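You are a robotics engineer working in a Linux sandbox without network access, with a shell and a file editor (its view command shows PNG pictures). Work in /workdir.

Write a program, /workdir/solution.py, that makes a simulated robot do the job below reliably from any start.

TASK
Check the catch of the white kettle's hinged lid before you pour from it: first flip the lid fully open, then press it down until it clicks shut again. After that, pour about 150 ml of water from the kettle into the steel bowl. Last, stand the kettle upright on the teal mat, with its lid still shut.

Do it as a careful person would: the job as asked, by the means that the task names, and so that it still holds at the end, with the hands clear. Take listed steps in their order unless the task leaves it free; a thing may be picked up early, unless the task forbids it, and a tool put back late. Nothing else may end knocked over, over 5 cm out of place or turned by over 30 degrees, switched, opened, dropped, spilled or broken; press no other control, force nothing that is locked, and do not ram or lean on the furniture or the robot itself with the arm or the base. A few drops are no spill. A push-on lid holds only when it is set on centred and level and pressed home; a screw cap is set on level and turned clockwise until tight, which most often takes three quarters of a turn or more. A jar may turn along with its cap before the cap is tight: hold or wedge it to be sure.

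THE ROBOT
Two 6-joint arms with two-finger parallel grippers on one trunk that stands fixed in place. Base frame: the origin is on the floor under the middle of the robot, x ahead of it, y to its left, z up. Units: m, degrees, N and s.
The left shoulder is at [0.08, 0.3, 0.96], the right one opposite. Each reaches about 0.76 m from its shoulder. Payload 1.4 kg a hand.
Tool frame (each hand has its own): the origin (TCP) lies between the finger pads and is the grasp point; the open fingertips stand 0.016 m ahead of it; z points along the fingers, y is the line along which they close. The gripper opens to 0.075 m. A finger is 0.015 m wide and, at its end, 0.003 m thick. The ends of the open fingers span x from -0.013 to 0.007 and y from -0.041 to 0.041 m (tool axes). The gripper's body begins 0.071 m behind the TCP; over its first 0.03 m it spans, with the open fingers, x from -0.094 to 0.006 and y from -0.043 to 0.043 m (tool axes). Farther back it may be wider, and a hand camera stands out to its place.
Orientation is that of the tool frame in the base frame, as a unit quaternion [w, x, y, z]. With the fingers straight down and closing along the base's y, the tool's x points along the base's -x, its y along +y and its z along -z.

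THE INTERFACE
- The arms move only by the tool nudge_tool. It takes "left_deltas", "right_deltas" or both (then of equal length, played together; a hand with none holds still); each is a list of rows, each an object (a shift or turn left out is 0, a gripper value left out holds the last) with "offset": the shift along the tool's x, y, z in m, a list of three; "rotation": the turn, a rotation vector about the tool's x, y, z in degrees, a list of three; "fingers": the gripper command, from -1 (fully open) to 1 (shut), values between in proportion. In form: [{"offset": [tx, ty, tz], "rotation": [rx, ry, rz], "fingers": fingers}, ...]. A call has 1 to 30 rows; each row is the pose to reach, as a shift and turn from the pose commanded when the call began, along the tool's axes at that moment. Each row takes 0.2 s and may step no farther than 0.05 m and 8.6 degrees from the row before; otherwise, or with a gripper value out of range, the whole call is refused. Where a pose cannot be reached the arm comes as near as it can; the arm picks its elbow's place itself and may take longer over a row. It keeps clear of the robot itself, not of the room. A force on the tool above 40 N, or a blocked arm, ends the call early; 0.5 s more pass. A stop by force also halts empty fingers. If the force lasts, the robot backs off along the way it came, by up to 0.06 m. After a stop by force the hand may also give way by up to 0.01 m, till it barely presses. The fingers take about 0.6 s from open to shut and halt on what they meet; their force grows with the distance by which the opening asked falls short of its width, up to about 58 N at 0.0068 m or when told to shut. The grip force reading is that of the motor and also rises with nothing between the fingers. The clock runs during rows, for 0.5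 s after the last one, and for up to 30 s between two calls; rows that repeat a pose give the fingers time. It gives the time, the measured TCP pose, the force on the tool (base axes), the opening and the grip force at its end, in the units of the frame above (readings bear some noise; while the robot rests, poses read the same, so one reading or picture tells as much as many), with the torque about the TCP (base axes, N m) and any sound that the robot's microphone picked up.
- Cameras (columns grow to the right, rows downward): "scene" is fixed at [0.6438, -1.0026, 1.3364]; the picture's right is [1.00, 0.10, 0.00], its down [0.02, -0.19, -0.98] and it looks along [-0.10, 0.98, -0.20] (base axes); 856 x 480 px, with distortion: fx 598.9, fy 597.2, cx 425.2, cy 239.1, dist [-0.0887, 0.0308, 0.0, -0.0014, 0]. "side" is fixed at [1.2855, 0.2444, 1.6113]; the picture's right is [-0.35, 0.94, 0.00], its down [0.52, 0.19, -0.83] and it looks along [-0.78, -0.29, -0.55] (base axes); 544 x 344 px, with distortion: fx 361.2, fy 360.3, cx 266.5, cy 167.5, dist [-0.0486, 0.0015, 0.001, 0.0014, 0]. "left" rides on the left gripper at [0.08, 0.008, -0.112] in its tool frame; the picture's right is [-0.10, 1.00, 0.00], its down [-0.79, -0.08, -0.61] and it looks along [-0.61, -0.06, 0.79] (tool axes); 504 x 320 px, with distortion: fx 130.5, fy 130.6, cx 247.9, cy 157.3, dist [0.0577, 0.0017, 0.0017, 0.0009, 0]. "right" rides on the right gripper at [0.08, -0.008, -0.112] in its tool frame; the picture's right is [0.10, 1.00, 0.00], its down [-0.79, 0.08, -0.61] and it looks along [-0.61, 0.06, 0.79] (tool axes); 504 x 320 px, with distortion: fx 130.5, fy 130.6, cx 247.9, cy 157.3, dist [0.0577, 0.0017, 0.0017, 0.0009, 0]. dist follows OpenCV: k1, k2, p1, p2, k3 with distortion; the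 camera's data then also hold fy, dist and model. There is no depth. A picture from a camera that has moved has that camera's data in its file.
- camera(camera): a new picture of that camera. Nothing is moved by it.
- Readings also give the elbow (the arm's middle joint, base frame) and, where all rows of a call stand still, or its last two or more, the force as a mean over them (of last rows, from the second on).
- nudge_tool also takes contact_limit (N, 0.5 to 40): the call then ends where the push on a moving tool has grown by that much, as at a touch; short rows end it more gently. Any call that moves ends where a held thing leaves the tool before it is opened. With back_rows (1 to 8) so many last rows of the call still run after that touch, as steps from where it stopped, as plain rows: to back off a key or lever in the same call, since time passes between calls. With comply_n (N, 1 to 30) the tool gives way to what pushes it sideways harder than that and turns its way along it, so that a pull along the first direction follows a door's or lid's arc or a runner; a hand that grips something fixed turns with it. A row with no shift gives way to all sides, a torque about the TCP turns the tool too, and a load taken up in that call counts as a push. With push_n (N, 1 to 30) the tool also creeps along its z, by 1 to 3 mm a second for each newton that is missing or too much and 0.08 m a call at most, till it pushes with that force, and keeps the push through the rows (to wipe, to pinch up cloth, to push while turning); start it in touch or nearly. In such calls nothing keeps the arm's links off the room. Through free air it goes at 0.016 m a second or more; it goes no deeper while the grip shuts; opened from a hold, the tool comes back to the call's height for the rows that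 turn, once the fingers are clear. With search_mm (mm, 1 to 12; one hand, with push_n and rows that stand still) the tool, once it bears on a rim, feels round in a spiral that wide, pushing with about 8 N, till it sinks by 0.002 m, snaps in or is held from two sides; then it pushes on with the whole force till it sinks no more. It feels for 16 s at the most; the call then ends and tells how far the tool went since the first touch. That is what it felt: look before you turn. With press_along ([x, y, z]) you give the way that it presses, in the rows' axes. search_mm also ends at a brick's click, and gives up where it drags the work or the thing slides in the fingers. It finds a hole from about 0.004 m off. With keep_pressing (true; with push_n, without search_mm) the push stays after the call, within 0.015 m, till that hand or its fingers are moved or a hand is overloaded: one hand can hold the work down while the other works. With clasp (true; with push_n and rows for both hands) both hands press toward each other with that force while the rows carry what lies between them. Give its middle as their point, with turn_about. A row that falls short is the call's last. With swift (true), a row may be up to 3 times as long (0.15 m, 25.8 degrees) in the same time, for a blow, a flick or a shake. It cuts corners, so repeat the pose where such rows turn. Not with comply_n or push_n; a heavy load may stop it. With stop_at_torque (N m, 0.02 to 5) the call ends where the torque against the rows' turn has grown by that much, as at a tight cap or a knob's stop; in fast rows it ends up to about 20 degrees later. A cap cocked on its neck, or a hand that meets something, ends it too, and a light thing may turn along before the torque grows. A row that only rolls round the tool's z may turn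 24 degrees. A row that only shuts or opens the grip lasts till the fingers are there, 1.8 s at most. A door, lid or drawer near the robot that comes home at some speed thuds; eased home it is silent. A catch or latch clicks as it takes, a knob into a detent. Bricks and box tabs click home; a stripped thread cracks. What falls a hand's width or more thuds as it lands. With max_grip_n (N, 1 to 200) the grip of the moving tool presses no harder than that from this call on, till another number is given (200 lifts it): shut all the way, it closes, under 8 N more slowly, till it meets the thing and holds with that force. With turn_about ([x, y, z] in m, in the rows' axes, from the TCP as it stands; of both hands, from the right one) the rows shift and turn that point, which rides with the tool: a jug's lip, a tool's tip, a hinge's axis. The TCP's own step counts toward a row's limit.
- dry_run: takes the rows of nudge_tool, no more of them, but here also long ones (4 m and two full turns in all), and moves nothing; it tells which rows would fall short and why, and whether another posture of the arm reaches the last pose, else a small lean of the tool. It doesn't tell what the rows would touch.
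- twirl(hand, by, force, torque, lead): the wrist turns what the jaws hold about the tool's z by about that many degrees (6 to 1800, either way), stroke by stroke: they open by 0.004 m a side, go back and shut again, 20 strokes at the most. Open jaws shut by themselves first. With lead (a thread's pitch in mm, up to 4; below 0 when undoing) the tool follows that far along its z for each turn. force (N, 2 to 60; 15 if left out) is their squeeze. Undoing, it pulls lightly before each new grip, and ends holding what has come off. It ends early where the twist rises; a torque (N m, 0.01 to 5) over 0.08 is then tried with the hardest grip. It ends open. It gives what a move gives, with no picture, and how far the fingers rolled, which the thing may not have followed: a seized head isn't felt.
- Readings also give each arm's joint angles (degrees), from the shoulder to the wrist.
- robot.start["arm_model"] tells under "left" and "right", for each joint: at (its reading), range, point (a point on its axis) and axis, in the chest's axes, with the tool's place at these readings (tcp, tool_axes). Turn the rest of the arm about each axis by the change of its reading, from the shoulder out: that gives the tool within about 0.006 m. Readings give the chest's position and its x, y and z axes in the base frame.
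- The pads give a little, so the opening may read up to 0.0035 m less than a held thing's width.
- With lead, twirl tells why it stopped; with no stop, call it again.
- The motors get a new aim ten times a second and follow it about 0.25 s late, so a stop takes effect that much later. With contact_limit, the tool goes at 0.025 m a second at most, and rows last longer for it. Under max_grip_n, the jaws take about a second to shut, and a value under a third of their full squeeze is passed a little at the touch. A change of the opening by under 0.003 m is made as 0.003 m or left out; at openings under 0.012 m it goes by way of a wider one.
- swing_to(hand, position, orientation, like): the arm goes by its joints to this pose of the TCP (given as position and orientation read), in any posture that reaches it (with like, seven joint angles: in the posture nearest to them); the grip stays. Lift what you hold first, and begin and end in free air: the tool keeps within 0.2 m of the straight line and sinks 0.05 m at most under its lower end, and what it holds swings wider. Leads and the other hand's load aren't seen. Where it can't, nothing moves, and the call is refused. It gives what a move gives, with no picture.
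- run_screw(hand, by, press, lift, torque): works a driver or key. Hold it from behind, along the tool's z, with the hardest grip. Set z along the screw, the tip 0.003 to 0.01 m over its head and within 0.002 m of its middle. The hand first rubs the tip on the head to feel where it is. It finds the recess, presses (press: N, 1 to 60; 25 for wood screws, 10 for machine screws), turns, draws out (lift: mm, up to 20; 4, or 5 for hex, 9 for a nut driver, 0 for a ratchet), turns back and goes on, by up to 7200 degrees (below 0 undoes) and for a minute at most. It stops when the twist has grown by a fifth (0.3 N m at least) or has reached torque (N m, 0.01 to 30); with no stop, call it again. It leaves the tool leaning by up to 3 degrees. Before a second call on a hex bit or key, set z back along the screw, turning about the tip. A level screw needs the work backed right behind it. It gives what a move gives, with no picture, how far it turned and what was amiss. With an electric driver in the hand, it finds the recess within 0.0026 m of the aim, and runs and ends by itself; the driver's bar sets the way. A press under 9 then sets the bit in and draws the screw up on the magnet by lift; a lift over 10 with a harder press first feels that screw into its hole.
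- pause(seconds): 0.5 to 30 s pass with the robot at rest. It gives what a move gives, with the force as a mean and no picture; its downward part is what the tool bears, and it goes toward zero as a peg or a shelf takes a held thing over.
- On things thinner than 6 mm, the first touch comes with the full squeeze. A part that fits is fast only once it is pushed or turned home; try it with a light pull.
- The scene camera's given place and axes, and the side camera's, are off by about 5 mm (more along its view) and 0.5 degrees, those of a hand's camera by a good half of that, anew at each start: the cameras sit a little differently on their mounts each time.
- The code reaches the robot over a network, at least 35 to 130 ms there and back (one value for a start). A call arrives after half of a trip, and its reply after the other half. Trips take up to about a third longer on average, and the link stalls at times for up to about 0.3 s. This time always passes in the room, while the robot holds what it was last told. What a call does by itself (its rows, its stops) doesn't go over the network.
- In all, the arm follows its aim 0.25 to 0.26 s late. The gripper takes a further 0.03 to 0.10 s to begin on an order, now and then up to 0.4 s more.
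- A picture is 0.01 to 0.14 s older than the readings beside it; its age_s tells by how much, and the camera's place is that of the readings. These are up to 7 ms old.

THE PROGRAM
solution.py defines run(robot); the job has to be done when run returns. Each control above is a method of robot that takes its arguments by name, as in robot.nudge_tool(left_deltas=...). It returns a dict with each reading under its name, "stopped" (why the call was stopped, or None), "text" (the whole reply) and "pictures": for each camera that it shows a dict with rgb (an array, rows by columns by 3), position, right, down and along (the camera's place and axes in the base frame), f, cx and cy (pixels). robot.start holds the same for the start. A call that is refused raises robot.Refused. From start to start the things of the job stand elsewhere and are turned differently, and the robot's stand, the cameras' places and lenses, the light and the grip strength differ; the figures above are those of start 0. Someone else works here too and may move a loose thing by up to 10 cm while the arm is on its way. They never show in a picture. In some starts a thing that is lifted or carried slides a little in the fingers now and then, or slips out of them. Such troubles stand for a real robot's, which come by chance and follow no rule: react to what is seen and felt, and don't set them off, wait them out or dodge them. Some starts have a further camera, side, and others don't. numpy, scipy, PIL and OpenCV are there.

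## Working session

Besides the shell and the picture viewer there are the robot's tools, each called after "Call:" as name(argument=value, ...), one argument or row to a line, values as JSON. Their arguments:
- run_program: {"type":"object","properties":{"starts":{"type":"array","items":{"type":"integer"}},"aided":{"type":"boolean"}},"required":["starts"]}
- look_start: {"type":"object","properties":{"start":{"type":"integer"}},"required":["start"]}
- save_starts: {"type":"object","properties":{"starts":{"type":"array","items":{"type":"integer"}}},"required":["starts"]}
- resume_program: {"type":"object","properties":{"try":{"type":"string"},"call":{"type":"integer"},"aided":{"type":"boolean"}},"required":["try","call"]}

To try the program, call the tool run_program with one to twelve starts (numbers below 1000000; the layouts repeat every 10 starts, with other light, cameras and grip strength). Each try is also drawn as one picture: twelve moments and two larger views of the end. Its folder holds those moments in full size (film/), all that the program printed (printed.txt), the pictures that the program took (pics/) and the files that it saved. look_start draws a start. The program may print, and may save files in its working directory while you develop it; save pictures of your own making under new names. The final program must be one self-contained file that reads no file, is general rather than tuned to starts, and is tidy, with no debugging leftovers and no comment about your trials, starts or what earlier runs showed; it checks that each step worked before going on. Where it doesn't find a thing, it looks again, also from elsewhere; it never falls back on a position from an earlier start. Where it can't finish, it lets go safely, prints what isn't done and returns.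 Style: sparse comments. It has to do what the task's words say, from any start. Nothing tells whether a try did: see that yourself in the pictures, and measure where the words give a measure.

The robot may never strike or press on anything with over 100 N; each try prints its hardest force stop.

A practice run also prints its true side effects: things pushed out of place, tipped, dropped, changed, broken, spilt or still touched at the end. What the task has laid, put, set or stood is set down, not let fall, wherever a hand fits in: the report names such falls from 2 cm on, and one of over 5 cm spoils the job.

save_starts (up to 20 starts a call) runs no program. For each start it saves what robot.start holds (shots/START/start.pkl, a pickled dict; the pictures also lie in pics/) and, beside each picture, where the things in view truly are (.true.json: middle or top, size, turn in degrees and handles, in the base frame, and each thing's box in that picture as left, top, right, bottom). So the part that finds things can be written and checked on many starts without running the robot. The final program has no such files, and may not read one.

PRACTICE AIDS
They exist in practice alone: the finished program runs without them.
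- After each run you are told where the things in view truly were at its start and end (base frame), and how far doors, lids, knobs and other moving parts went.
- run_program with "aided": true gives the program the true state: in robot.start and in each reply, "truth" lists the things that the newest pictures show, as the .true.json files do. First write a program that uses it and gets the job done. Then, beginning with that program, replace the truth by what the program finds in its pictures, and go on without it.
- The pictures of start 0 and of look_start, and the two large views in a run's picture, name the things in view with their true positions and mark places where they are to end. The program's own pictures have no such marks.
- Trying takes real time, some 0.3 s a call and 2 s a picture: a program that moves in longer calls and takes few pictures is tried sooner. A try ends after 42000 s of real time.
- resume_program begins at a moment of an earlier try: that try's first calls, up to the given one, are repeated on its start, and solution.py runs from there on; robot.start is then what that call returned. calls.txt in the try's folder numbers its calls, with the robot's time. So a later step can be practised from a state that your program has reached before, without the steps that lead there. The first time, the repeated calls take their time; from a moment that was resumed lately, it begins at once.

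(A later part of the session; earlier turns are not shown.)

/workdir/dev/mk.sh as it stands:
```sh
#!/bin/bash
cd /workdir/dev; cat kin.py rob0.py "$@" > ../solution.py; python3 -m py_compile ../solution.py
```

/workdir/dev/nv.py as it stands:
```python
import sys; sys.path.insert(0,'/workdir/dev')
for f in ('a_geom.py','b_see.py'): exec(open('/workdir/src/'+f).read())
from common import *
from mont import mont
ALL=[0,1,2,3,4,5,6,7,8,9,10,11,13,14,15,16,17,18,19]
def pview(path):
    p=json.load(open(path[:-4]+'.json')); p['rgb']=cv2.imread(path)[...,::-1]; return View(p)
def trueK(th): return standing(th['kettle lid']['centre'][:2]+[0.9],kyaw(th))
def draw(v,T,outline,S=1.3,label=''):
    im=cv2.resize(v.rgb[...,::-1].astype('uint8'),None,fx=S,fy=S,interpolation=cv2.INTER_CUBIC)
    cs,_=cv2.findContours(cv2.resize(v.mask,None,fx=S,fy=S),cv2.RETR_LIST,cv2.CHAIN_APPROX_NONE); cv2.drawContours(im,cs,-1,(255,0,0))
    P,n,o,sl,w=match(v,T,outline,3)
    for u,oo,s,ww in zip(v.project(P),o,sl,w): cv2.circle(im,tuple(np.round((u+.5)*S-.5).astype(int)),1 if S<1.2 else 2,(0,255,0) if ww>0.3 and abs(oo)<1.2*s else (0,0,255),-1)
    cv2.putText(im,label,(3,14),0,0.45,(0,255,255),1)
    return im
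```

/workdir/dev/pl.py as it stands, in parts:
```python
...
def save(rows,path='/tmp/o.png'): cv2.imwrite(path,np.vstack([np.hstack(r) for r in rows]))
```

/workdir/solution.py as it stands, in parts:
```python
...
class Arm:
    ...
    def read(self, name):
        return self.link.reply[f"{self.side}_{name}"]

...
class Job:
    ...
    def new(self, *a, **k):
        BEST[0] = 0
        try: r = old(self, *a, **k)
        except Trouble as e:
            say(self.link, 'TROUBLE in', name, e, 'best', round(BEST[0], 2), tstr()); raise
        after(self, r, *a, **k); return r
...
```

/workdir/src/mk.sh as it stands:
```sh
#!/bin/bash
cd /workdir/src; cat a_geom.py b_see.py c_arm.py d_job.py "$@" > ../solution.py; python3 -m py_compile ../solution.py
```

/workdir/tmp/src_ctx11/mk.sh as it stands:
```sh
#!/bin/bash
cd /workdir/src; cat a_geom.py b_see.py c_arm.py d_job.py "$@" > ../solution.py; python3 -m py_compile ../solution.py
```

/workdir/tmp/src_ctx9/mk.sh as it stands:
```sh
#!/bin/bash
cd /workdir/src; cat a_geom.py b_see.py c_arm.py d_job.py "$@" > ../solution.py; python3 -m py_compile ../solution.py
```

View /tmp/o.png

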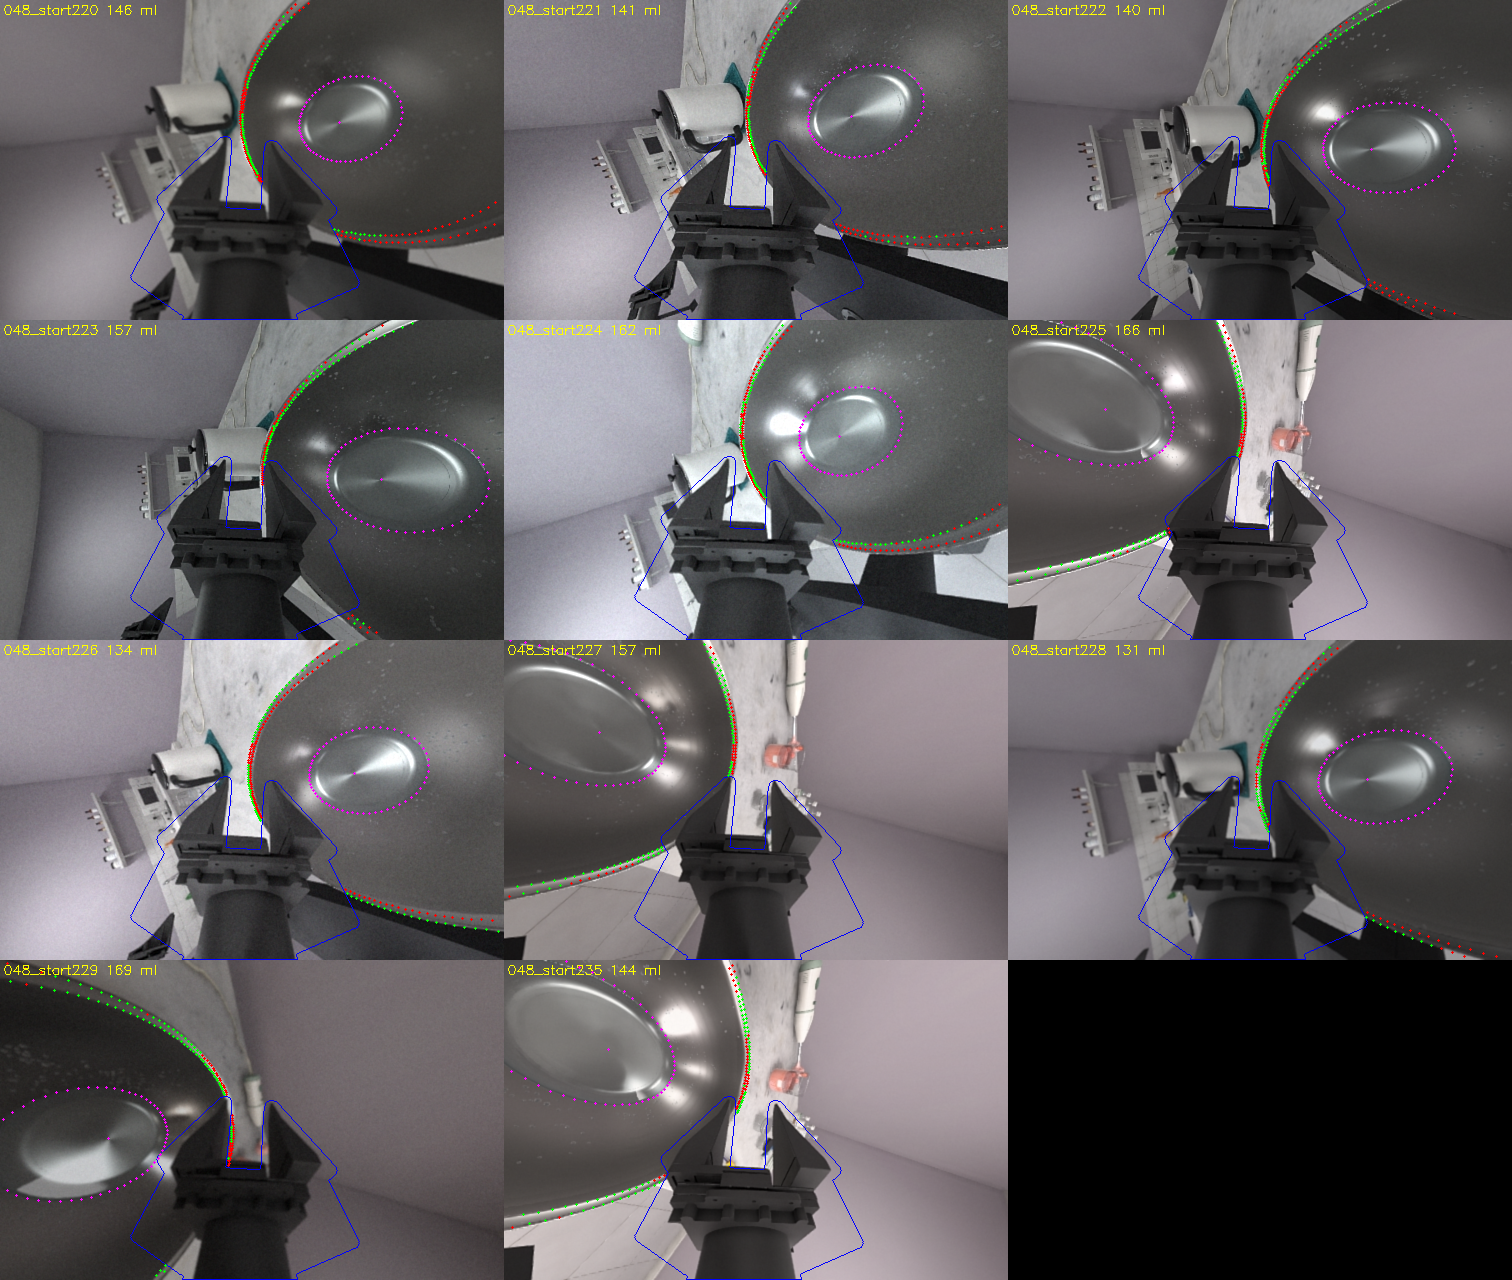

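View /workdir/runs/048_start225/film.png

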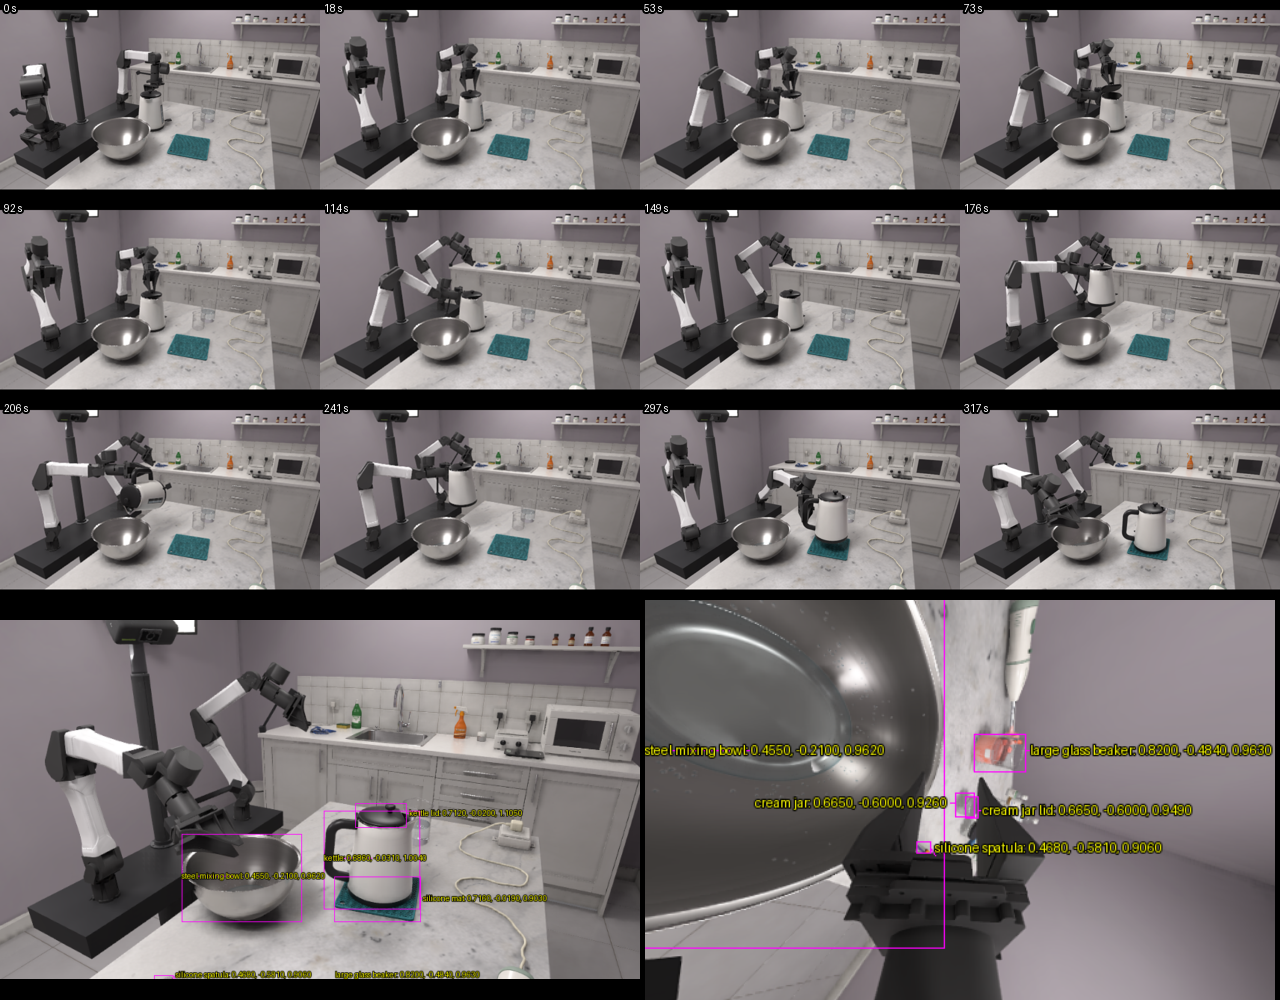

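```bash
cd /workdir/src; ./mk.sh; cd ..; python3 -m pyflakes solution.py 2>&1 | head; wc solution.py; grep -n "open(\|pickle\|truth\|debug\|TODO" solution.py; python3 - <<'E'
import ast,re,collections
s=open('/workdir/solution.py').read(); t=ast.parse(s)
names=collections.Counter(re.findall(r'[A-Za-z_]\w*',s))
for n in ast.walk(t):
    if isinstance(n,(ast.FunctionDef,ast.ClassDef)) and names[n.name]<2: print('unused',n.name)
    if isinstance(n,ast.Name) and isinstance(n.ctx,ast.Store) and names[n.id]<2: print('unused var',n.id)
    if isinstance(n,ast.Attribute) and isinstance(n.ctx,ast.Store) and names[n.attr]<2: print('unused attr',n.attr)
print(max(len(l) for l in s.split('\n')))
E
grep -n "#" solution.py
```

```text
python3.13: No module named pyflakes
 1237  7266 59106 solution.py
145
21:STIFFNESS = np.array([80, 80, 80, 10, 10, 10])  # N m per radian, shoulder to wrist
22:JOINT_SPREAD = np.array([1.5, 2.5, 2.5, 3, 3, 5])  # degrees by which their readings may be off
24:EMPTY = 0.014  # an opening too small for the handle
25:LOW, HIGH = 0.045, 0.165  # heights at which the kettle is carried
26:AMOUNT, WATER = 150, 0.0094  # ml, and N per ml as the arm's sag shows it
38:# ---- geometry
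161:# ---- seeing: known outlines are fitted to the edges in a picture
297:    for e, s in ((radial(-113.1), -1), (radial(-92.5), 1)):  # the sides of the gauge
451:# ---- moving
483:        self.error = np.zeros(6)  # the true joint angles less their readings
484:        self.mount = np.eye(4), 0.5  # where the fingers appear in the tool's frame, and how well they were seen
571:        # Rows that end with a large lead count as blocked, so a loaded arm goes in short swings.
591:        except Trouble:  # once more from where the hand has come to
622:# ---- the job
672:        self.totals, self.terms = [self.out - 12], [(0, 0, 30)]  # the drift to be expected
678:        # The true total stays the same; its reading also holds the friction and a small drift with the tilt.
695:        self.holder = self.held = None  # the arm on the handle, and its tool in the kettle's frame
697:        self.exits = {}  # for a hand at the kettle: its way out
698:        self.way_back = []  # for the kettle over the bowl
700:    # -- finding
706:            if name not in self.level:  # the bowl's apparent size tells how far the camera's pitch is off
744:            if self.mat is None or norm(self.mat[:2] - K[:2, 3]) > 0.06:  # else the kettle covers it
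759:    # -- going to and from the kettle
836:        arm.go(shift(arm.goal, -0.009 * Z))  # until the fingertips rest on the lid
858:        if arm.opening > 0.024:  # the fingers may have given and be shutting again
874:    # -- turning the kettle's handle toward the robot
896:        if abs(wanted) < min(norm(way) / 0.0012, 40):  # the kettle slides easily only while it turns
903:            first &= (lean > 42) | (np.abs(wrap(facing + azimuths - yaw)) > 32)  # keeps the camera off the handle
929:    # -- the lid
963:        self.left.grip(1, max_grip_n=12)  # lets the knob turn between the pads
972:        self.swing_lid(mount, 0.05 * Z, 85)  # the lid may still stand open: the fingertips push it over
994:            except Refusal:  # the aim of so hard a push lies within the other hand
1015:    # -- carrying
1068:    # -- pouring
1116:        for short in (25, 10, 10):  # stops a little early at first, and tops up after weighing
1135:            self.check_lid()  # turning the kettle by its knob may undo the catch
1156:    # -- putting it on the mat
```

```bash
cd /workdir; md5sum solution.py; cp solution.py tmp/final_ctx11.py
```

```text
ce77a74cbc2a82d34c724f09671a358d  solution.py
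```

Call:
run_program(
  starts=[300,301,302,303,304,305,306,307,308,309,312,315],
)

```text
start 300: the program ran to its end; ended at 272 s after 307 calls; force stops 0; side effects: none; picture: runs/049_start300/film.png
truly, at the start (base frame, m): kettle lid middle [0.467, 0.134, 1.099], turned to -0.0 degrees (shut 0.0, open 82.0); kettle middle [0.495, 0.133, 0.998], turned -3.0 degrees; steel mixing bowl middle [0.498, -0.248, 0.962], turned 97.0 degrees; silicone mat middle [0.749, 0.045, 0.903], turned 90.0 degrees; silicone spatula middle [0.468, -0.531, 0.906], turned -90.0 degrees; kettle switch middle [0.515, 0.035, 0.922], turned to -0.0 degrees (shut 0.0, open 14.0); medium glass beaker middle [0.701, 0.24, 0.947], turned -102.0 degrees; rinsing beaker middle [0.724, 0.367, 0.963], turned -82.0 degrees
truly, at the end (base frame, m): kettle lid middle [0.739, 0.034, 1.105], turned to -0.0 degrees (shut 0.0, open 82.0); kettle middle [0.714, 0.021, 1.004], turned -151.0 degrees; steel mixing bowl middle [0.498, -0.248, 0.962], turned 97.0 degrees; silicone mat middle [0.749, 0.045, 0.903], turned 90.0 degrees; silicone spatula middle [0.468, -0.531, 0.906], turned -90.0 degrees
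truly, parts that move: kettle lid turns from 0 (shut) to 82 (open) degrees: -0 at the start, -0 to 82 on the way, -0 at the end; kettle switch turns from 0 (shut) to 14 (open) degrees: -0 at the start, -0 to -0 on the way, 0 at the end; blender run button slides from 0 (shut) to 3 (open) mm: -0 at the start, -0 to -0 on the way, -0 at the end; blender speed switch slides from 0 (shut) to 13 (open) mm: 0 at the start, 0 to 0 on the way, 0 at the end
Done, with about 153 ml poured.

start 301: the program ran to its end; ended at 233 s after 294 calls; force stops 0; side effects: none; picture: runs/049_start301/film.png
truly, at the start (base frame, m): kettle lid middle [0.472, 0.164, 1.099], turned to -0.0 degrees (shut 0.0, open 82.0); kettle middle [0.491, 0.144, 0.998], turned -45.0 degrees; steel mixing bowl middle [0.498, -0.234, 0.962], turned -78.0 degrees; silicone mat middle [0.7, 0.044, 0.903], turned -90.0 degrees; silicone spatula middle [0.468, -0.531, 0.906], turned -90.0 degrees; kettle switch middle [0.44, 0.058, 0.922], turned to -0.0 degrees (shut 0.0, open 14.0); medium glass beaker middle [0.701, 0.223, 0.947], turned -102.0 degrees; rinsing beaker middle [0.724, 0.35, 0.963], turned -82.0 degrees; cream jar lid middle [0.665, -0.55, 0.949], turned -80.0 degrees
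truly, at the end (base frame, m): kettle lid middle [0.692, 0.043, 1.105], turned to -0.0 degrees (shut 0.0, open 82.0); kettle middle [0.672, 0.062, 1.004], turned 138.0 degrees; steel mixing bowl middle [0.498, -0.234, 0.962], turned -78.0 degrees; silicone mat middle [0.7, 0.044, 0.903], turned -90.0 degrees; silicone spatula middle [0.468, -0.531, 0.906], turned -90.0 degrees
truly, parts that move: kettle lid turns from 0 (shut) to 82 (open) degrees: -0 at the start, -0 to 82 on the way, -0 at the end; kettle switch turns from 0 (shut) to 14 (open) degrees: -0 at the start, -0 to -0 on the way, 0 at the end
Done, with about 147 ml poured.

start 302: the program ran to its end; ended at 224 s after 260 calls; force stops 0; side effects: none; picture: runs/049_start302/film.png
truly, at the start (base frame, m): kettle lid middle [0.484, 0.241, 1.099], turned to -0.0 degrees (shut 0.0, open 82.0); kettle middle [0.456, 0.24, 0.998], turned -177.0 degrees; steel mixing bowl middle [0.546, -0.155, 0.962], turned -142.0 degrees; silicone mat middle [0.713, 0.143, 0.903], turned 102.0 degrees; silicone spatula middle [0.468, -0.481, 0.906], turned -90.0 degrees; kettle switch middle [0.427, 0.336, 0.922], turned to -0.0 degrees (shut 0.0, open 14.0); cream jar lid middle [0.665, -0.5, 0.949], turned -80.0 degrees; cream jar middle [0.665, -0.5, 0.926], turned -80.0 degrees; cream jar lid middle [0.645, -0.625, 0.949], turned -60.0 degrees
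truly, at the end (base frame, m): kettle lid middle [0.708, 0.141, 1.105], turned to -0.0 degrees (shut 0.0, open 82.0); kettle middle [0.683, 0.129, 1.004], turned -154.0 degrees; steel mixing bowl middle [0.546, -0.155, 0.962], turned -142.0 degrees; silicone mat middle [0.713, 0.143, 0.903], turned 102.0 degrees; silicone spatula middle [0.468, -0.481, 0.906], turned -90.0 degrees
truly, parts that move: kettle lid turns from 0 (shut) to 82 (open) degrees: -0 at the start, -0 to 82 on the way, -0 at the end; kettle switch turns from 0 (shut) to 14 (open) degrees: -0 at the start, -0 to -0 on the way, 0 at the end
Done, with about 147 ml poured.

start 303: the program ran to its end; ended at 227 s after 270 calls; force stops 0; side effects: none; picture: runs/049_start303/film.png
truly, at the start (base frame, m): kettle lid middle [0.448, 0.152, 1.099], turned to -0.0 degrees (shut 0.0, open 82.0); kettle middle [0.42, 0.159, 0.998], turned 167.0 degrees; steel mixing bowl middle [0.582, -0.218, 0.962], turned 85.0 degrees; silicone mat middle [0.743, 0.044, 0.903], turned -3.0 degrees; kettle switch middle [0.419, 0.259, 0.922], turned to -0.0 degrees (shut 0.0, open 14.0); silicone spatula middle [0.468, -0.531, 0.906], turned -90.0 degrees; medium glass beaker middle [0.701, 0.248, 0.947], turned -102.0 degrees; rinsing beaker middle [0.724, 0.375, 0.963], turned -82.0 degrees; cream jar lid middle [0.665, -0.55, 0.949], turned -80.0 degrees
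truly, at the end (base frame, m): kettle lid middle [0.733, 0.048, 1.105], turned to -0.0 degrees (shut 0.0, open 82.0); kettle middle [0.708, 0.037, 1.004], turned -157.0 degrees; steel mixing bowl middle [0.582, -0.218, 0.962], turned 85.0 degrees; silicone mat middle [0.743, 0.044, 0.903], turned -3.0 degrees; silicone spatula middle [0.468, -0.531, 0.906], turned -90.0 degrees
truly, parts that move: kettle lid turns from 0 (shut) to 82 (open) degrees: -0 at the start, -0 to 82 on the way, -0 at the end; kettle switch turns from 0 (shut) to 14 (open) degrees: -0 at the start, -0 to -0 on the way, 0 at the end; blender run button slides from 0 (shut) to 3 (open) mm: -0 at the start, -0 to -0 on the way, -0 at the end
Done, with about 144 ml poured.

start 304: the program ran to its end; ended at 235 s after 297 calls; force stops 0; side effects: none; picture: runs/049_start304/film.png
truly, at the start (base frame, m): kettle lid middle [0.493, 0.021, 1.099], turned to -0.0 degrees (shut 0.0, open 82.0); kettle middle [0.484, -0.006, 0.998], turned -109.0 degrees; steel mixing bowl middle [0.51, -0.353, 0.962], turned 2.0 degrees; silicone mat middle [0.7, -0.058, 0.903], turned -90.0 degrees; silicone spatula middle [0.468, -0.631, 0.906], turned -90.0 degrees; kettle switch middle [0.384, 0.004, 0.922], turned to -0.0 degrees (shut 0.0, open 14.0); rinsing beaker middle [0.724, 0.248, 0.963], turned -82.0 degrees; medium glass beaker middle [0.701, 0.121, 0.947], turned -102.0 degrees
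truly, at the end (base frame, m): kettle lid middle [0.691, -0.059, 1.105], turned to -0.0 degrees (shut 0.0, open 82.0); kettle middle [0.67, -0.04, 1.004], turned 138.0 degrees; steel mixing bowl middle [0.51, -0.353, 0.962], turned 2.0 degrees; silicone mat middle [0.7, -0.058, 0.903], turned -90.0 degrees; silicone spatula middle [0.468, -0.631, 0.906], turned -90.0 degrees
truly, parts that move: kettle lid turns from 0 (shut) to 82 (open) degrees: -0 at the start, -0 to 82 on the way, -0 at the end; kettle switch turns from 0 (shut) to 14 (open) degrees: -0 at the start, -0 to -0 on the way, 0 at the end
Done, with about 152 ml poured.

start 305: the program ran to its end; ended at 257 s after 311 calls; force stops 0; side effects: none; picture: runs/049_start305/film.png
truly, at the start (base frame, m): kettle lid middle [0.439, 0.095, 1.099], turned to -0.0 degrees (shut 0.0, open 82.0); kettle middle [0.433, 0.123, 0.998], turned 103.0 degrees; steel mixing bowl middle [0.455, -0.21, 0.962], turned -177.0 degrees; silicone mat middle [0.716, -0.019, 0.903], turned 9.0 degrees; kettle switch middle [0.522, 0.168, 0.922], turned to -0.0 degrees (shut 0.0, open 14.0); silicone spatula middle [0.468, -0.581, 0.906], turned -90.0 degrees; medium glass beaker middle [0.701, 0.188, 0.947], turned -102.0 degrees; rinsing beaker middle [0.724, 0.315, 0.963], turned -82.0 degrees
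truly, at the end (base frame, m): kettle lid middle [0.717, -0.015, 1.105], turned to -0.0 degrees (shut 0.0, open 82.0); kettle middle [0.691, -0.025, 1.004], turned -157.0 degrees; steel mixing bowl middle [0.455, -0.21, 0.962], turned -177.0 degrees; silicone mat middle [0.716, -0.019, 0.903], turned 9.0 degrees; silicone spatula middle [0.468, -0.581, 0.906], turned -90.0 degrees
truly, parts that move: kettle lid turns from 0 (shut) to 82 (open) degrees: -0 at the start, -0 to 82 on the way, -0 at the end; kettle switch turns from 0 (shut) to 14 (open) degrees: -0 at the start, -0 to -0 on the way, 0 at the end
Done, with about 153 ml poured.

start 306: the program ran to its end; ended at 230 s after 286 calls; force stops 0; side effects: none; picture: runs/049_start306/film.png
truly, at the start (base frame, m): kettle lid middle [0.543, 0.227, 1.099], turned to -0.0 degrees (shut 0.0, open 82.0); kettle middle [0.542, 0.199, 0.998], turned -90.0 degrees; steel mixing bowl middle [0.478, -0.252, 0.962], turned -101.0 degrees; silicone mat middle [0.754, 0.14, 0.903], turned -175.0 degrees; kettle switch middle [0.446, 0.174, 0.922], turned to -0.0 degrees (shut 0.0, open 14.0); silicone spatula middle [0.468, -0.581, 0.906], turned -90.0 degrees; medium glass beaker middle [0.701, 0.315, 0.947], turned -102.0 degrees; rinsing beaker middle [0.724, 0.442, 0.963], turned -82.0 degrees
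truly, at the end (base frame, m): kettle lid middle [0.75, 0.121, 1.105], turned to -0.0 degrees (shut 0.0, open 82.0); kettle middle [0.727, 0.105, 1.004], turned -143.0 degrees; steel mixing bowl middle [0.478, -0.252, 0.962], turned -101.0 degrees; silicone mat middle [0.754, 0.14, 0.903], turned -175.0 degrees; silicone spatula middle [0.468, -0.581, 0.906], turned -90.0 degrees
truly, parts that move: kettle lid turns from 0 (shut) to 82 (open) degrees: -0 at the start, -0 to 82 on the way, -0 at the end; kettle switch turns from 0 (shut) to 14 (open) degrees: -0 at the start, -0 to -0 on the way, 0 at the end
Done, with about 151 ml poured.

start 307: the program ran to its end; ended at 234 s after 291 calls; force stops 0; side effects: none; picture: runs/049_start307/film.png
truly, at the start (base frame, m): kettle lid middle [0.424, 0.178, 1.099], turned to -0.0 degrees (shut 0.0, open 82.0); kettle middle [0.417, 0.15, 0.998], turned -102.0 degrees; steel mixing bowl middle [0.461, -0.22, 0.962], turned -34.0 degrees; silicone mat middle [0.709, 0.119, 0.903], turned -155.0 degrees; kettle switch middle [0.318, 0.148, 0.922], turned to -0.0 degrees (shut 0.0, open 14.0); silicone spatula middle [0.468, -0.581, 0.906], turned -90.0 degrees; medium glass beaker middle [0.701, 0.312, 0.947], turned -102.0 degrees; rinsing beaker middle [0.724, 0.439, 0.963], turned -82.0 degrees
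truly, at the end (base frame, m): kettle lid middle [0.705, 0.11, 1.105], turned to -0.0 degrees (shut 0.0, open 82.0); kettle middle [0.681, 0.095, 1.004], turned -146.0 degrees; steel mixing bowl middle [0.461, -0.22, 0.962], turned -34.0 degrees; silicone mat middle [0.709, 0.119, 0.903], turned -155.0 degrees; silicone spatula middle [0.468, -0.581, 0.906], turned -90.0 degrees
truly, parts that move: kettle lid turns from 0 (shut) to 82 (open) degrees: -0 at the start, -0 to 82 on the way, -0 at the end; kettle switch turns from 0 (shut) to 14 (open) degrees: -0 at the start, -0 to -0 on the way, 0 at the end
Done, with about 153 ml poured.

start 308: the program ran to its end; ended at 253 s after 291 calls; force stops 0; side effects: none; picture: runs/049_start308/film.png
truly, at the start (base frame, m): kettle lid middle [0.459, 0.247, 1.099], turned to -0.0 degrees (shut 0.0, open 82.0); kettle middle [0.455, 0.219, 0.998], turned -97.0 degrees; steel mixing bowl middle [0.561, -0.165, 0.962], turned 1.0 degrees; silicone mat middle [0.734, 0.19, 0.903], turned -23.0 degrees; kettle switch middle [0.357, 0.206, 0.922], turned to -0.0 degrees (shut 0.0, open 14.0); silicone spatula middle [0.468, -0.481, 0.906], turned -90.0 degrees; medium glass beaker middle [0.654, 0.379, 0.947], turned -102.0 degrees; cream jar lid middle [0.665, -0.5, 0.949], turned -80.0 degrees; cream jar middle [0.665, -0.5, 0.926], turned -80.0 degrees; cream jar lid middle [0.645, -0.625, 0.949], turned -60.0 degrees
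truly, at the end (base frame, m): kettle lid middle [0.72, 0.184, 1.105], turned to -0.0 degrees (shut 0.0, open 82.0); kettle middle [0.7, 0.165, 1.004], turned -137.0 degrees; steel mixing bowl middle [0.561, -0.165, 0.962], turned 1.0 degrees; silicone mat middle [0.734, 0.19, 0.903], turned -23.0 degrees; silicone spatula middle [0.468, -0.481, 0.906], turned -90.0 degrees
truly, parts that move: kettle lid turns from 0 (shut) to 82 (open) degrees: -0 at the start, -0 to 82 on the way, -0 at the end; kettle switch turns from 0 (shut) to 14 (open) degrees: -0 at the start, -0 to -0 on the way, 0 at the end
Done, with about 151 ml poured.

start 309: the program ran to its end; ended at 213 s after 273 calls; force stops 0; side effects: none; picture: runs/049_start309/film.png
truly, at the start (base frame, m): kettle lid middle [0.5, 0.165, 1.099], turned to -0.0 degrees (shut 0.0, open 82.0); kettle middle [0.476, 0.151, 0.998], turned -150.0 degrees; steel mixing bowl middle [0.647, -0.166, 0.962], turned 154.0 degrees; silicone mat middle [0.7, 0.171, 0.903], turned -90.0 degrees; kettle switch middle [0.406, 0.222, 0.922], turned to -0.0 degrees (shut 0.0, open 14.0); silicone spatula middle [0.468, -0.581, 0.906], turned -90.0 degrees; medium glass beaker middle [0.701, 0.35, 0.947], turned -102.0 degrees
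truly, at the end (base frame, m): kettle lid middle [0.698, 0.158, 1.105], turned to -0.0 degrees (shut 0.0, open 82.0); kettle middle [0.672, 0.148, 1.004], turned -159.0 degrees; steel mixing bowl middle [0.647, -0.166, 0.962], turned 154.0 degrees; silicone mat middle [0.7, 0.171, 0.903], turned -90.0 degrees; silicone spatula middle [0.468, -0.581, 0.906], turned -90.0 degrees
truly, parts that move: kettle lid turns from 0 (shut) to 82 (open) degrees: -0 at the start, -0 to 82 on the way, -0 at the end; kettle switch turns from 0 (shut) to 14 (open) degrees: -0 at the start, -0 to -0 on the way, 0 at the end
Done, with about 137 ml poured.

start 312: the simulator could not run this start; take another

start 315: the program ran to its end; ended at 275 s after 354 calls; force stops 0; side effects: none; picture: runs/049_start315/film.png
truly, at the start (base frame, m): kettle lid middle [0.439, 0.095, 1.099], turned to -0.0 degrees (shut 0.0, open 82.0); kettle middle [0.433, 0.123, 0.998], turned 103.0 degrees; steel mixing bowl middle [0.455, -0.21, 0.962], turned -177.0 degrees; silicone mat middle [0.716, -0.019, 0.903], turned 9.0 degrees; kettle switch middle [0.522, 0.168, 0.922], turned to -0.0 degrees (shut 0.0, open 14.0); silicone spatula middle [0.468, -0.581, 0.906], turned -90.0 degrees; medium glass beaker middle [0.701, 0.188, 0.947], turned -102.0 degrees; rinsing beaker middle [0.724, 0.315, 0.963], turned -82.0 degrees
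truly, at the end (base frame, m): kettle lid middle [0.711, -0.014, 1.105], turned to -0.0 degrees (shut 0.0, open 82.0); kettle middle [0.688, -0.03, 1.004], turned -145.0 degrees; steel mixing bowl middle [0.455, -0.21, 0.962], turned -177.0 degrees; silicone mat middle [0.716, -0.019, 0.903], turned 9.0 degrees; silicone spatula middle [0.468, -0.581, 0.906], turned -90.0 degrees
truly, parts that move: kettle lid turns from 0 (shut) to 82 (open) degrees: -0 at the start, -0 to 82 on the way, -0 at the end; kettle switch turns from 0 (shut) to 14 (open) degrees: -0 at the start, -0 to -0 on the way, 0 at the end
Trying again: the kettle doesn't sit right in the fingers.
Done, with about 152 ml poured.
```

```bash
cd /workdir; md5sum solution.py tmp/final_ctx11.py runs/049_start300/solution.py; ls runs/049_start315 runs/049_start315/film; ls runs/049_start315/pics | grep png | tr '\n' ' '; head -5 runs/049_start315/calls.txt | cut -c1-300; python3 - <<'E'
from PIL import Image, ImageDraw
import glob
ims=[]
for d in sorted(glob.glob('/workdir/runs/049_start*')):
    try: im=Image.open(d+'/film.png').convert('RGB')
    except Exception as e: print(d,e); continue
    c=im.crop((0,620,640,980)).resize((533,300)); ImageDraw.Draw(c).text((5,5),d[-8:],fill=(255,255,0)); ims.append(c)
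W=Image.new('RGB',(533*3,300*4))
for i,c in enumerate(ims): W.paste(c,(533*(i%3),300*(i//3)))
W.save('/tmp/ends.png')
E
```

```text
ce77a74cbc2a82d34c724f09671a358d  solution.py
ce77a74cbc2a82d34c724f09671a358d  tmp/final_ctx11.py
ce77a74cbc2a82d34c724f09671a358d  runs/049_start300/solution.py
runs/049_start315:
calls.txt
film
film.png
pics
printed.txt
solution.py

runs/049_start315/film:
00_0s.png
01_18s.png
02_41s.png
03_62s.png
04_86s.png
05_101s.png
06_123s.png
07_146s.png
08_177s.png
09_210s.png
10_258s.png
11_275s.png
000_left.png 000_right.png 000_scene.png 000_side.png 003_scene.png 004_side.png 007_left.png 008_scene.png 009_side.png 011_left.png 014_left.png 016_left.png 020_left.png 024_left.png 031_left.png 032_scene.png 033_side.png 037_right.png 040_right.png 043_right.png 046_right.png 048_right.png 049_left.png 051_left.png 054_left.png 058_left.png 061_left.png 066_left.png 100_right.png 109_right.png 110_right.png 114_scene.png 115_side.png 116_right.png 127_scene.png 128_side.png 129_right.png 134_right.png 140_right.png 145_right.png 146_scene.png 147_side.png 152_right.png 158_right.png 163_right.png 164_scene.png 165_side.png 170_right.png 184_right.png 190_right.png 195_right.png 196_scene.png 197_side.png 202_right.png 212_right.png 213_scene.png 214_side.png 219_right.png 232_right.png 235_right.png 238_right.png 253_scene.png 254_side.png 255_scene.png 256_side.png 258_right.png 261_right.png 264_right.png 271_right.png 278_right.png 279_right.png 288_right.png 289_right.png 301_right.png 304_right.png 324_scene.png 325_side.png 327_left.png 330_left.png 332_left.png 338_left.png 342_left.png 343_left.png 351_left.png 352_left.png 363_left.png 366_scene.png 367_side.png 368_left.png 382_scene.png 383_side.png 1 2.4 s nudge_tool
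2 4.7 s nudge_tool
3 4.8 s camera
4 5.8 s camera
5 11.7 s nudge_tool
```

View /workdir/runs/049_start315/film.png

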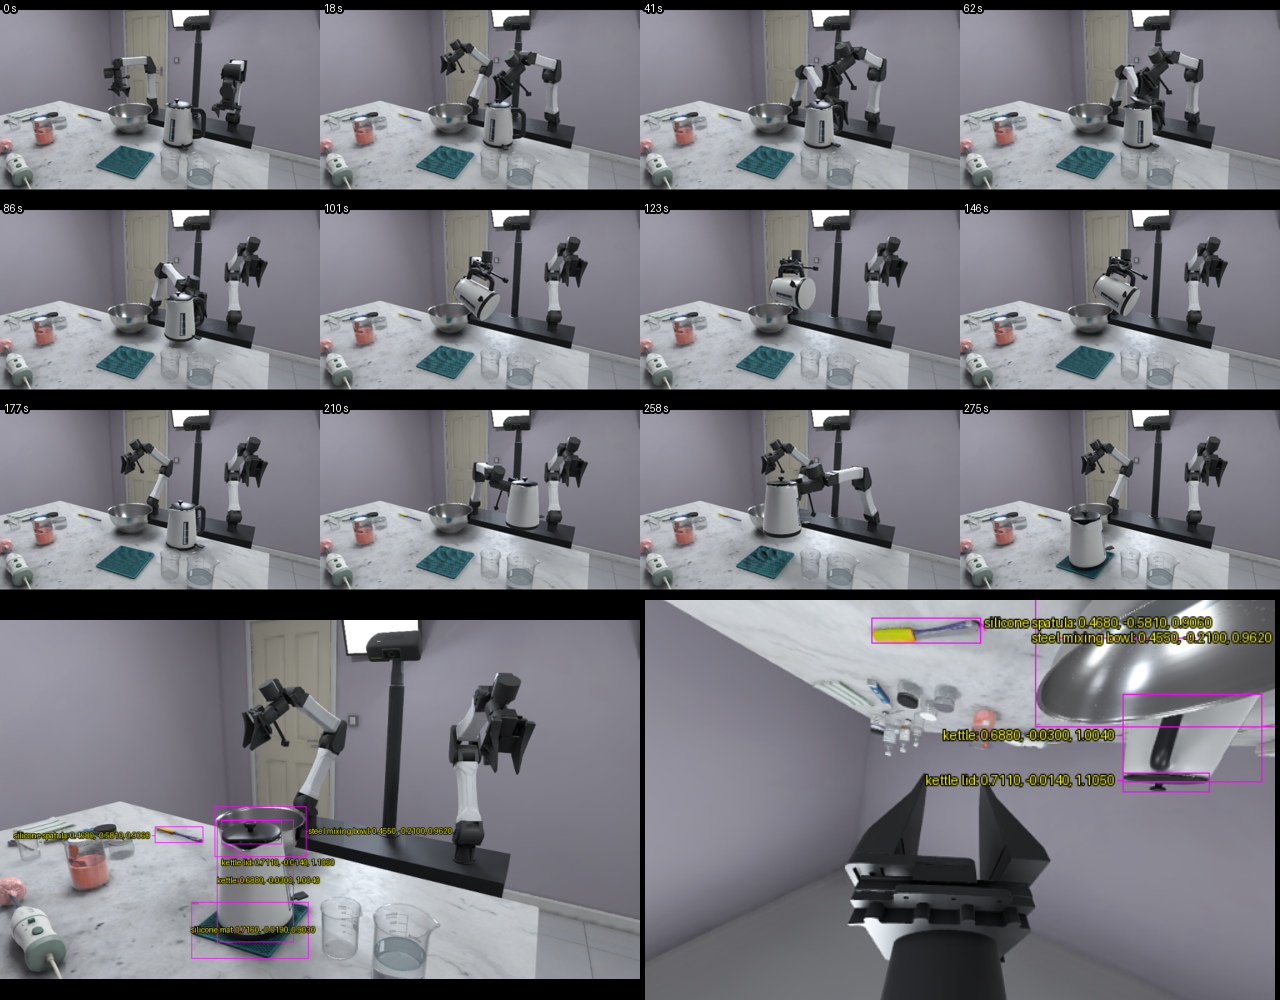

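```bash
cd /workdir; python3 - <<'E'
from PIL import Image, ImageDraw
ns=['110','134','158','184','202','212','219','232','238']
W=Image.new('RGB',(504*3,320*3))
for i,n in enumerate(ns):
    c=Image.open(f'runs/049_start315/pics/{n}_right.png').convert('RGB'); ImageDraw.Draw(c).text((5,5),n,fill=(255,255,0)); W.paste(c,(504*(i%3),320*(i//3)))
W.save('/tmp/g315.png')
E
grep -n camera runs/049_start315/calls.txt | sed -n 28,62p | tr '\n' ';'; cat dev/t_slip3.py; grep -v "mount\|     go" runs/048_start225/log.txt | grep -B14 -A3 "Trying" | cut -c1-230
```

```text
101:101 89.0 s camera;102:102 89.0 s camera;103:103 89.1 s camera;113:113 96.3 s camera;114:114 96.3 s camera;115:115 96.4 s camera;120:120 99.8 s camera;125:125 103.0 s camera;130:130 106.3 s camera;131:131 106.4 s camera;132:132 106.4 s camera;137:137 109.7 s camera;142:142 113.0 s camera;147:147 116.2 s camera;148:148 116.3 s camera;149:149 116.4 s camera;154:154 119.6 s camera;167:167 129.3 s camera;172:172 132.6 s camera;177:177 135.9 s camera;178:178 135.9 s camera;179:179 136.0 s camera;184:184 139.3 s camera;193:193 145.8 s camera;194:194 145.9 s camera;195:195 145.9 s camera;200:200 149.2 s camera;212:212 158.2 s camera;215:215 159.9 s camera;218:218 161.6 s camera;231:231 176.7 s camera;232:232 176.8 s camera;233:233 178.3 s camera;234:234 178.3 s camera;236:236 183.3 s camera;import sys; sys.path.insert(0,'/workdir/dev')
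from nv import *
import pickle,glob
d=sys.argv[1]; ns=list(map(int,sys.argv[2:]))
S=[s for s in pickle.load(open(d+'/shots.pkl','rb')) if s['tag']=='grip' and s['n'] in ns]
fs=sorted(glob.glob(d+'/pics/*.png')); calls=[l.split() for l in open(d+'/calls.txt')]
cams=[int(c[0]) for c in calls if c[-1]=='camera']; fs=[f for f in fs if not f.split('/')[-1].startswith('000')]
ims=[]
for s in S:
    c=[f for f in fs if f.endswith(s['camera']+'.png')]
    f=min(c,key=lambda f:norm(np.array(json.load(open(f[:-4]+'.json'))['position'])-apply(s['tool'],(0.08,0.008 if s['camera']=='left' else -0.008,-0.112))))
    v=pview(f); v.hide_gripper(s['tool'],s['gap']); held=inv(s['K'])@s['tool']
    ims.append(draw(v,s['K'],kettle_outline,1.3,f"{s['n']} {held[:3,3].round(3)}"))
mont(ims,2,'/tmp/o.png')
[ 108.7   172 #109]   sight r 0.74 K [0.426 0.102 0.907] yaw 132 up [ 0.08 -0.15] tool [0.139 0.063 0.103]  lid -0.0 [0.444, 0.089, 1.099] yaw 136.0 tilt 0 foot 0.9
[ 111.0   175 #112]   sight r 0.76 K [0.427 0.101 0.909] yaw 133 up [ 0.07 -0.15] tool [0.124 0.031 0.092]  lid -0.0 [0.444, 0.089, 1.099] yaw 136.0 tilt 0 foot 0.9
[ 113.0   178 #115]   sight r 0.73 K [0.425 0.101 0.907] yaw 134 up [ 0.07 -0.14] tool [ 0.125 -0.015  0.095]  lid -0.0 [0.444, 0.089, 1.099] yaw 136.0 tilt 0 foot 0.9
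[ 116.1   183 #119]   grip r 0.63 0.0212 held [ 0.125 -0.012  0.092] [ 0.02 -0.96 -0.26] com [ 0.0061 -0.1175 -0.0107] K [0.439 0.090 0.901] up [0.00 0.00 1.00] W 11  lid -0.0 [0.444, 0.09, 1.099] yaw 135.0 tilt 0 foot 0.9
[ 116.1   183 #119] calibrated [ 0.8  1.9  0.2  0.5 -1.0 -7.4]
[ 116.1   183 #119] == take_handle gaps 0.0488 0.0212
[ 116.1   184 #120]   grip r 0.62 0.0212 held [ 0.125 -0.012  0.093] [ 0.02 -0.96 -0.26] com [ 0.0059 -0.1174 -0.0105] K [0.434 0.097 0.902] up [-0.00 -0.01  1.00] W 11  lid -0.0 [0.444, 0.09, 1.099] yaw 135.0 tilt 0 foot 0.9
[ 122.1   195 #128]   grip r 0.64 0.0212 held [ 0.126 -0.010  0.092] [ 0.04 -0.96 -0.26] com [ 0.0092 -0.1179 -0.0113] K [0.432 0.099 0.948] up [ 0.03 -0.02  1.00] W 11  lid -0.0 [0.446, 0.094, 1.138] yaw 136.0 tilt 2 foot 0.936
[ 122.1   195 #128] == lift gaps 0.0488 0.0212
[ 122.1   196 #129]   grip r 0.64 0.0212 held [ 0.127 -0.008  0.091] [ 0.06 -0.96 -0.26] com [ 0.0098 -0.1185 -0.0114] K [0.432 0.099 0.947] up [ 0.03 -0.03  1.00] W 11  lid -0.0 [0.447, 0.094, 1.138] yaw 136.0 tilt 2 foot 0.936
[ 125.0   202 #134] find bowl [ 0.453 -0.212  0.900] [0.78 0.61] [[0.455, -0.21, 0.962]]
[ 125.0   203 #135]   grip r 0.59 0.0232 held [0.123 0.001 0.131] [-0.41 -0.91  0.03] com [ 0.0505 -0.1059  0.0460] K [0.397 0.086 0.997] up [0.22 0.25 0.94] W 11  lid -0.0 [0.445, 0.128, 1.175] yaw 162.0 tilt 17 foot 0.955
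[ 125.0   203 #135] TROUBLE in check_grip the kettle doesn't sit right in the fingers best 0.59  lid -0.0 [0.445, 0.128, 1.175] yaw 162.0 tilt 17 foot 0.955
[ 125.0   203 #135] TROUBLE in pour the kettle doesn't sit right in the fingers best 0.59  lid -0.0 [0.445, 0.128, 1.175] yaw 162.0 tilt 17 foot 0.955
Trying again: the kettle doesn't sit right in the fingers.
[ 125.0   203 #135] == come_back gaps 0.0488 0.0232
[ 125.0   206 #136]   grip r 0.74 0.0232 held [0.123 0.003 0.136] [-0.40 -0.92 -0.02] com [ 0.0509 -0.1064  0.0498] K [0.404 0.091 0.995] up [0.17 0.22 0.96] W 11  lid -0.0 [0.445, 0.128, 1.175] yaw 162.0 tilt 17 foot 0.955
[ 130.0   212 #141] over [0.434 0.099 0.900] carried [0.435 0.107 0.952]  lid -0.0 [0.449, 0.094, 1.138] yaw 131.0 tilt 9 foot 0.925
```

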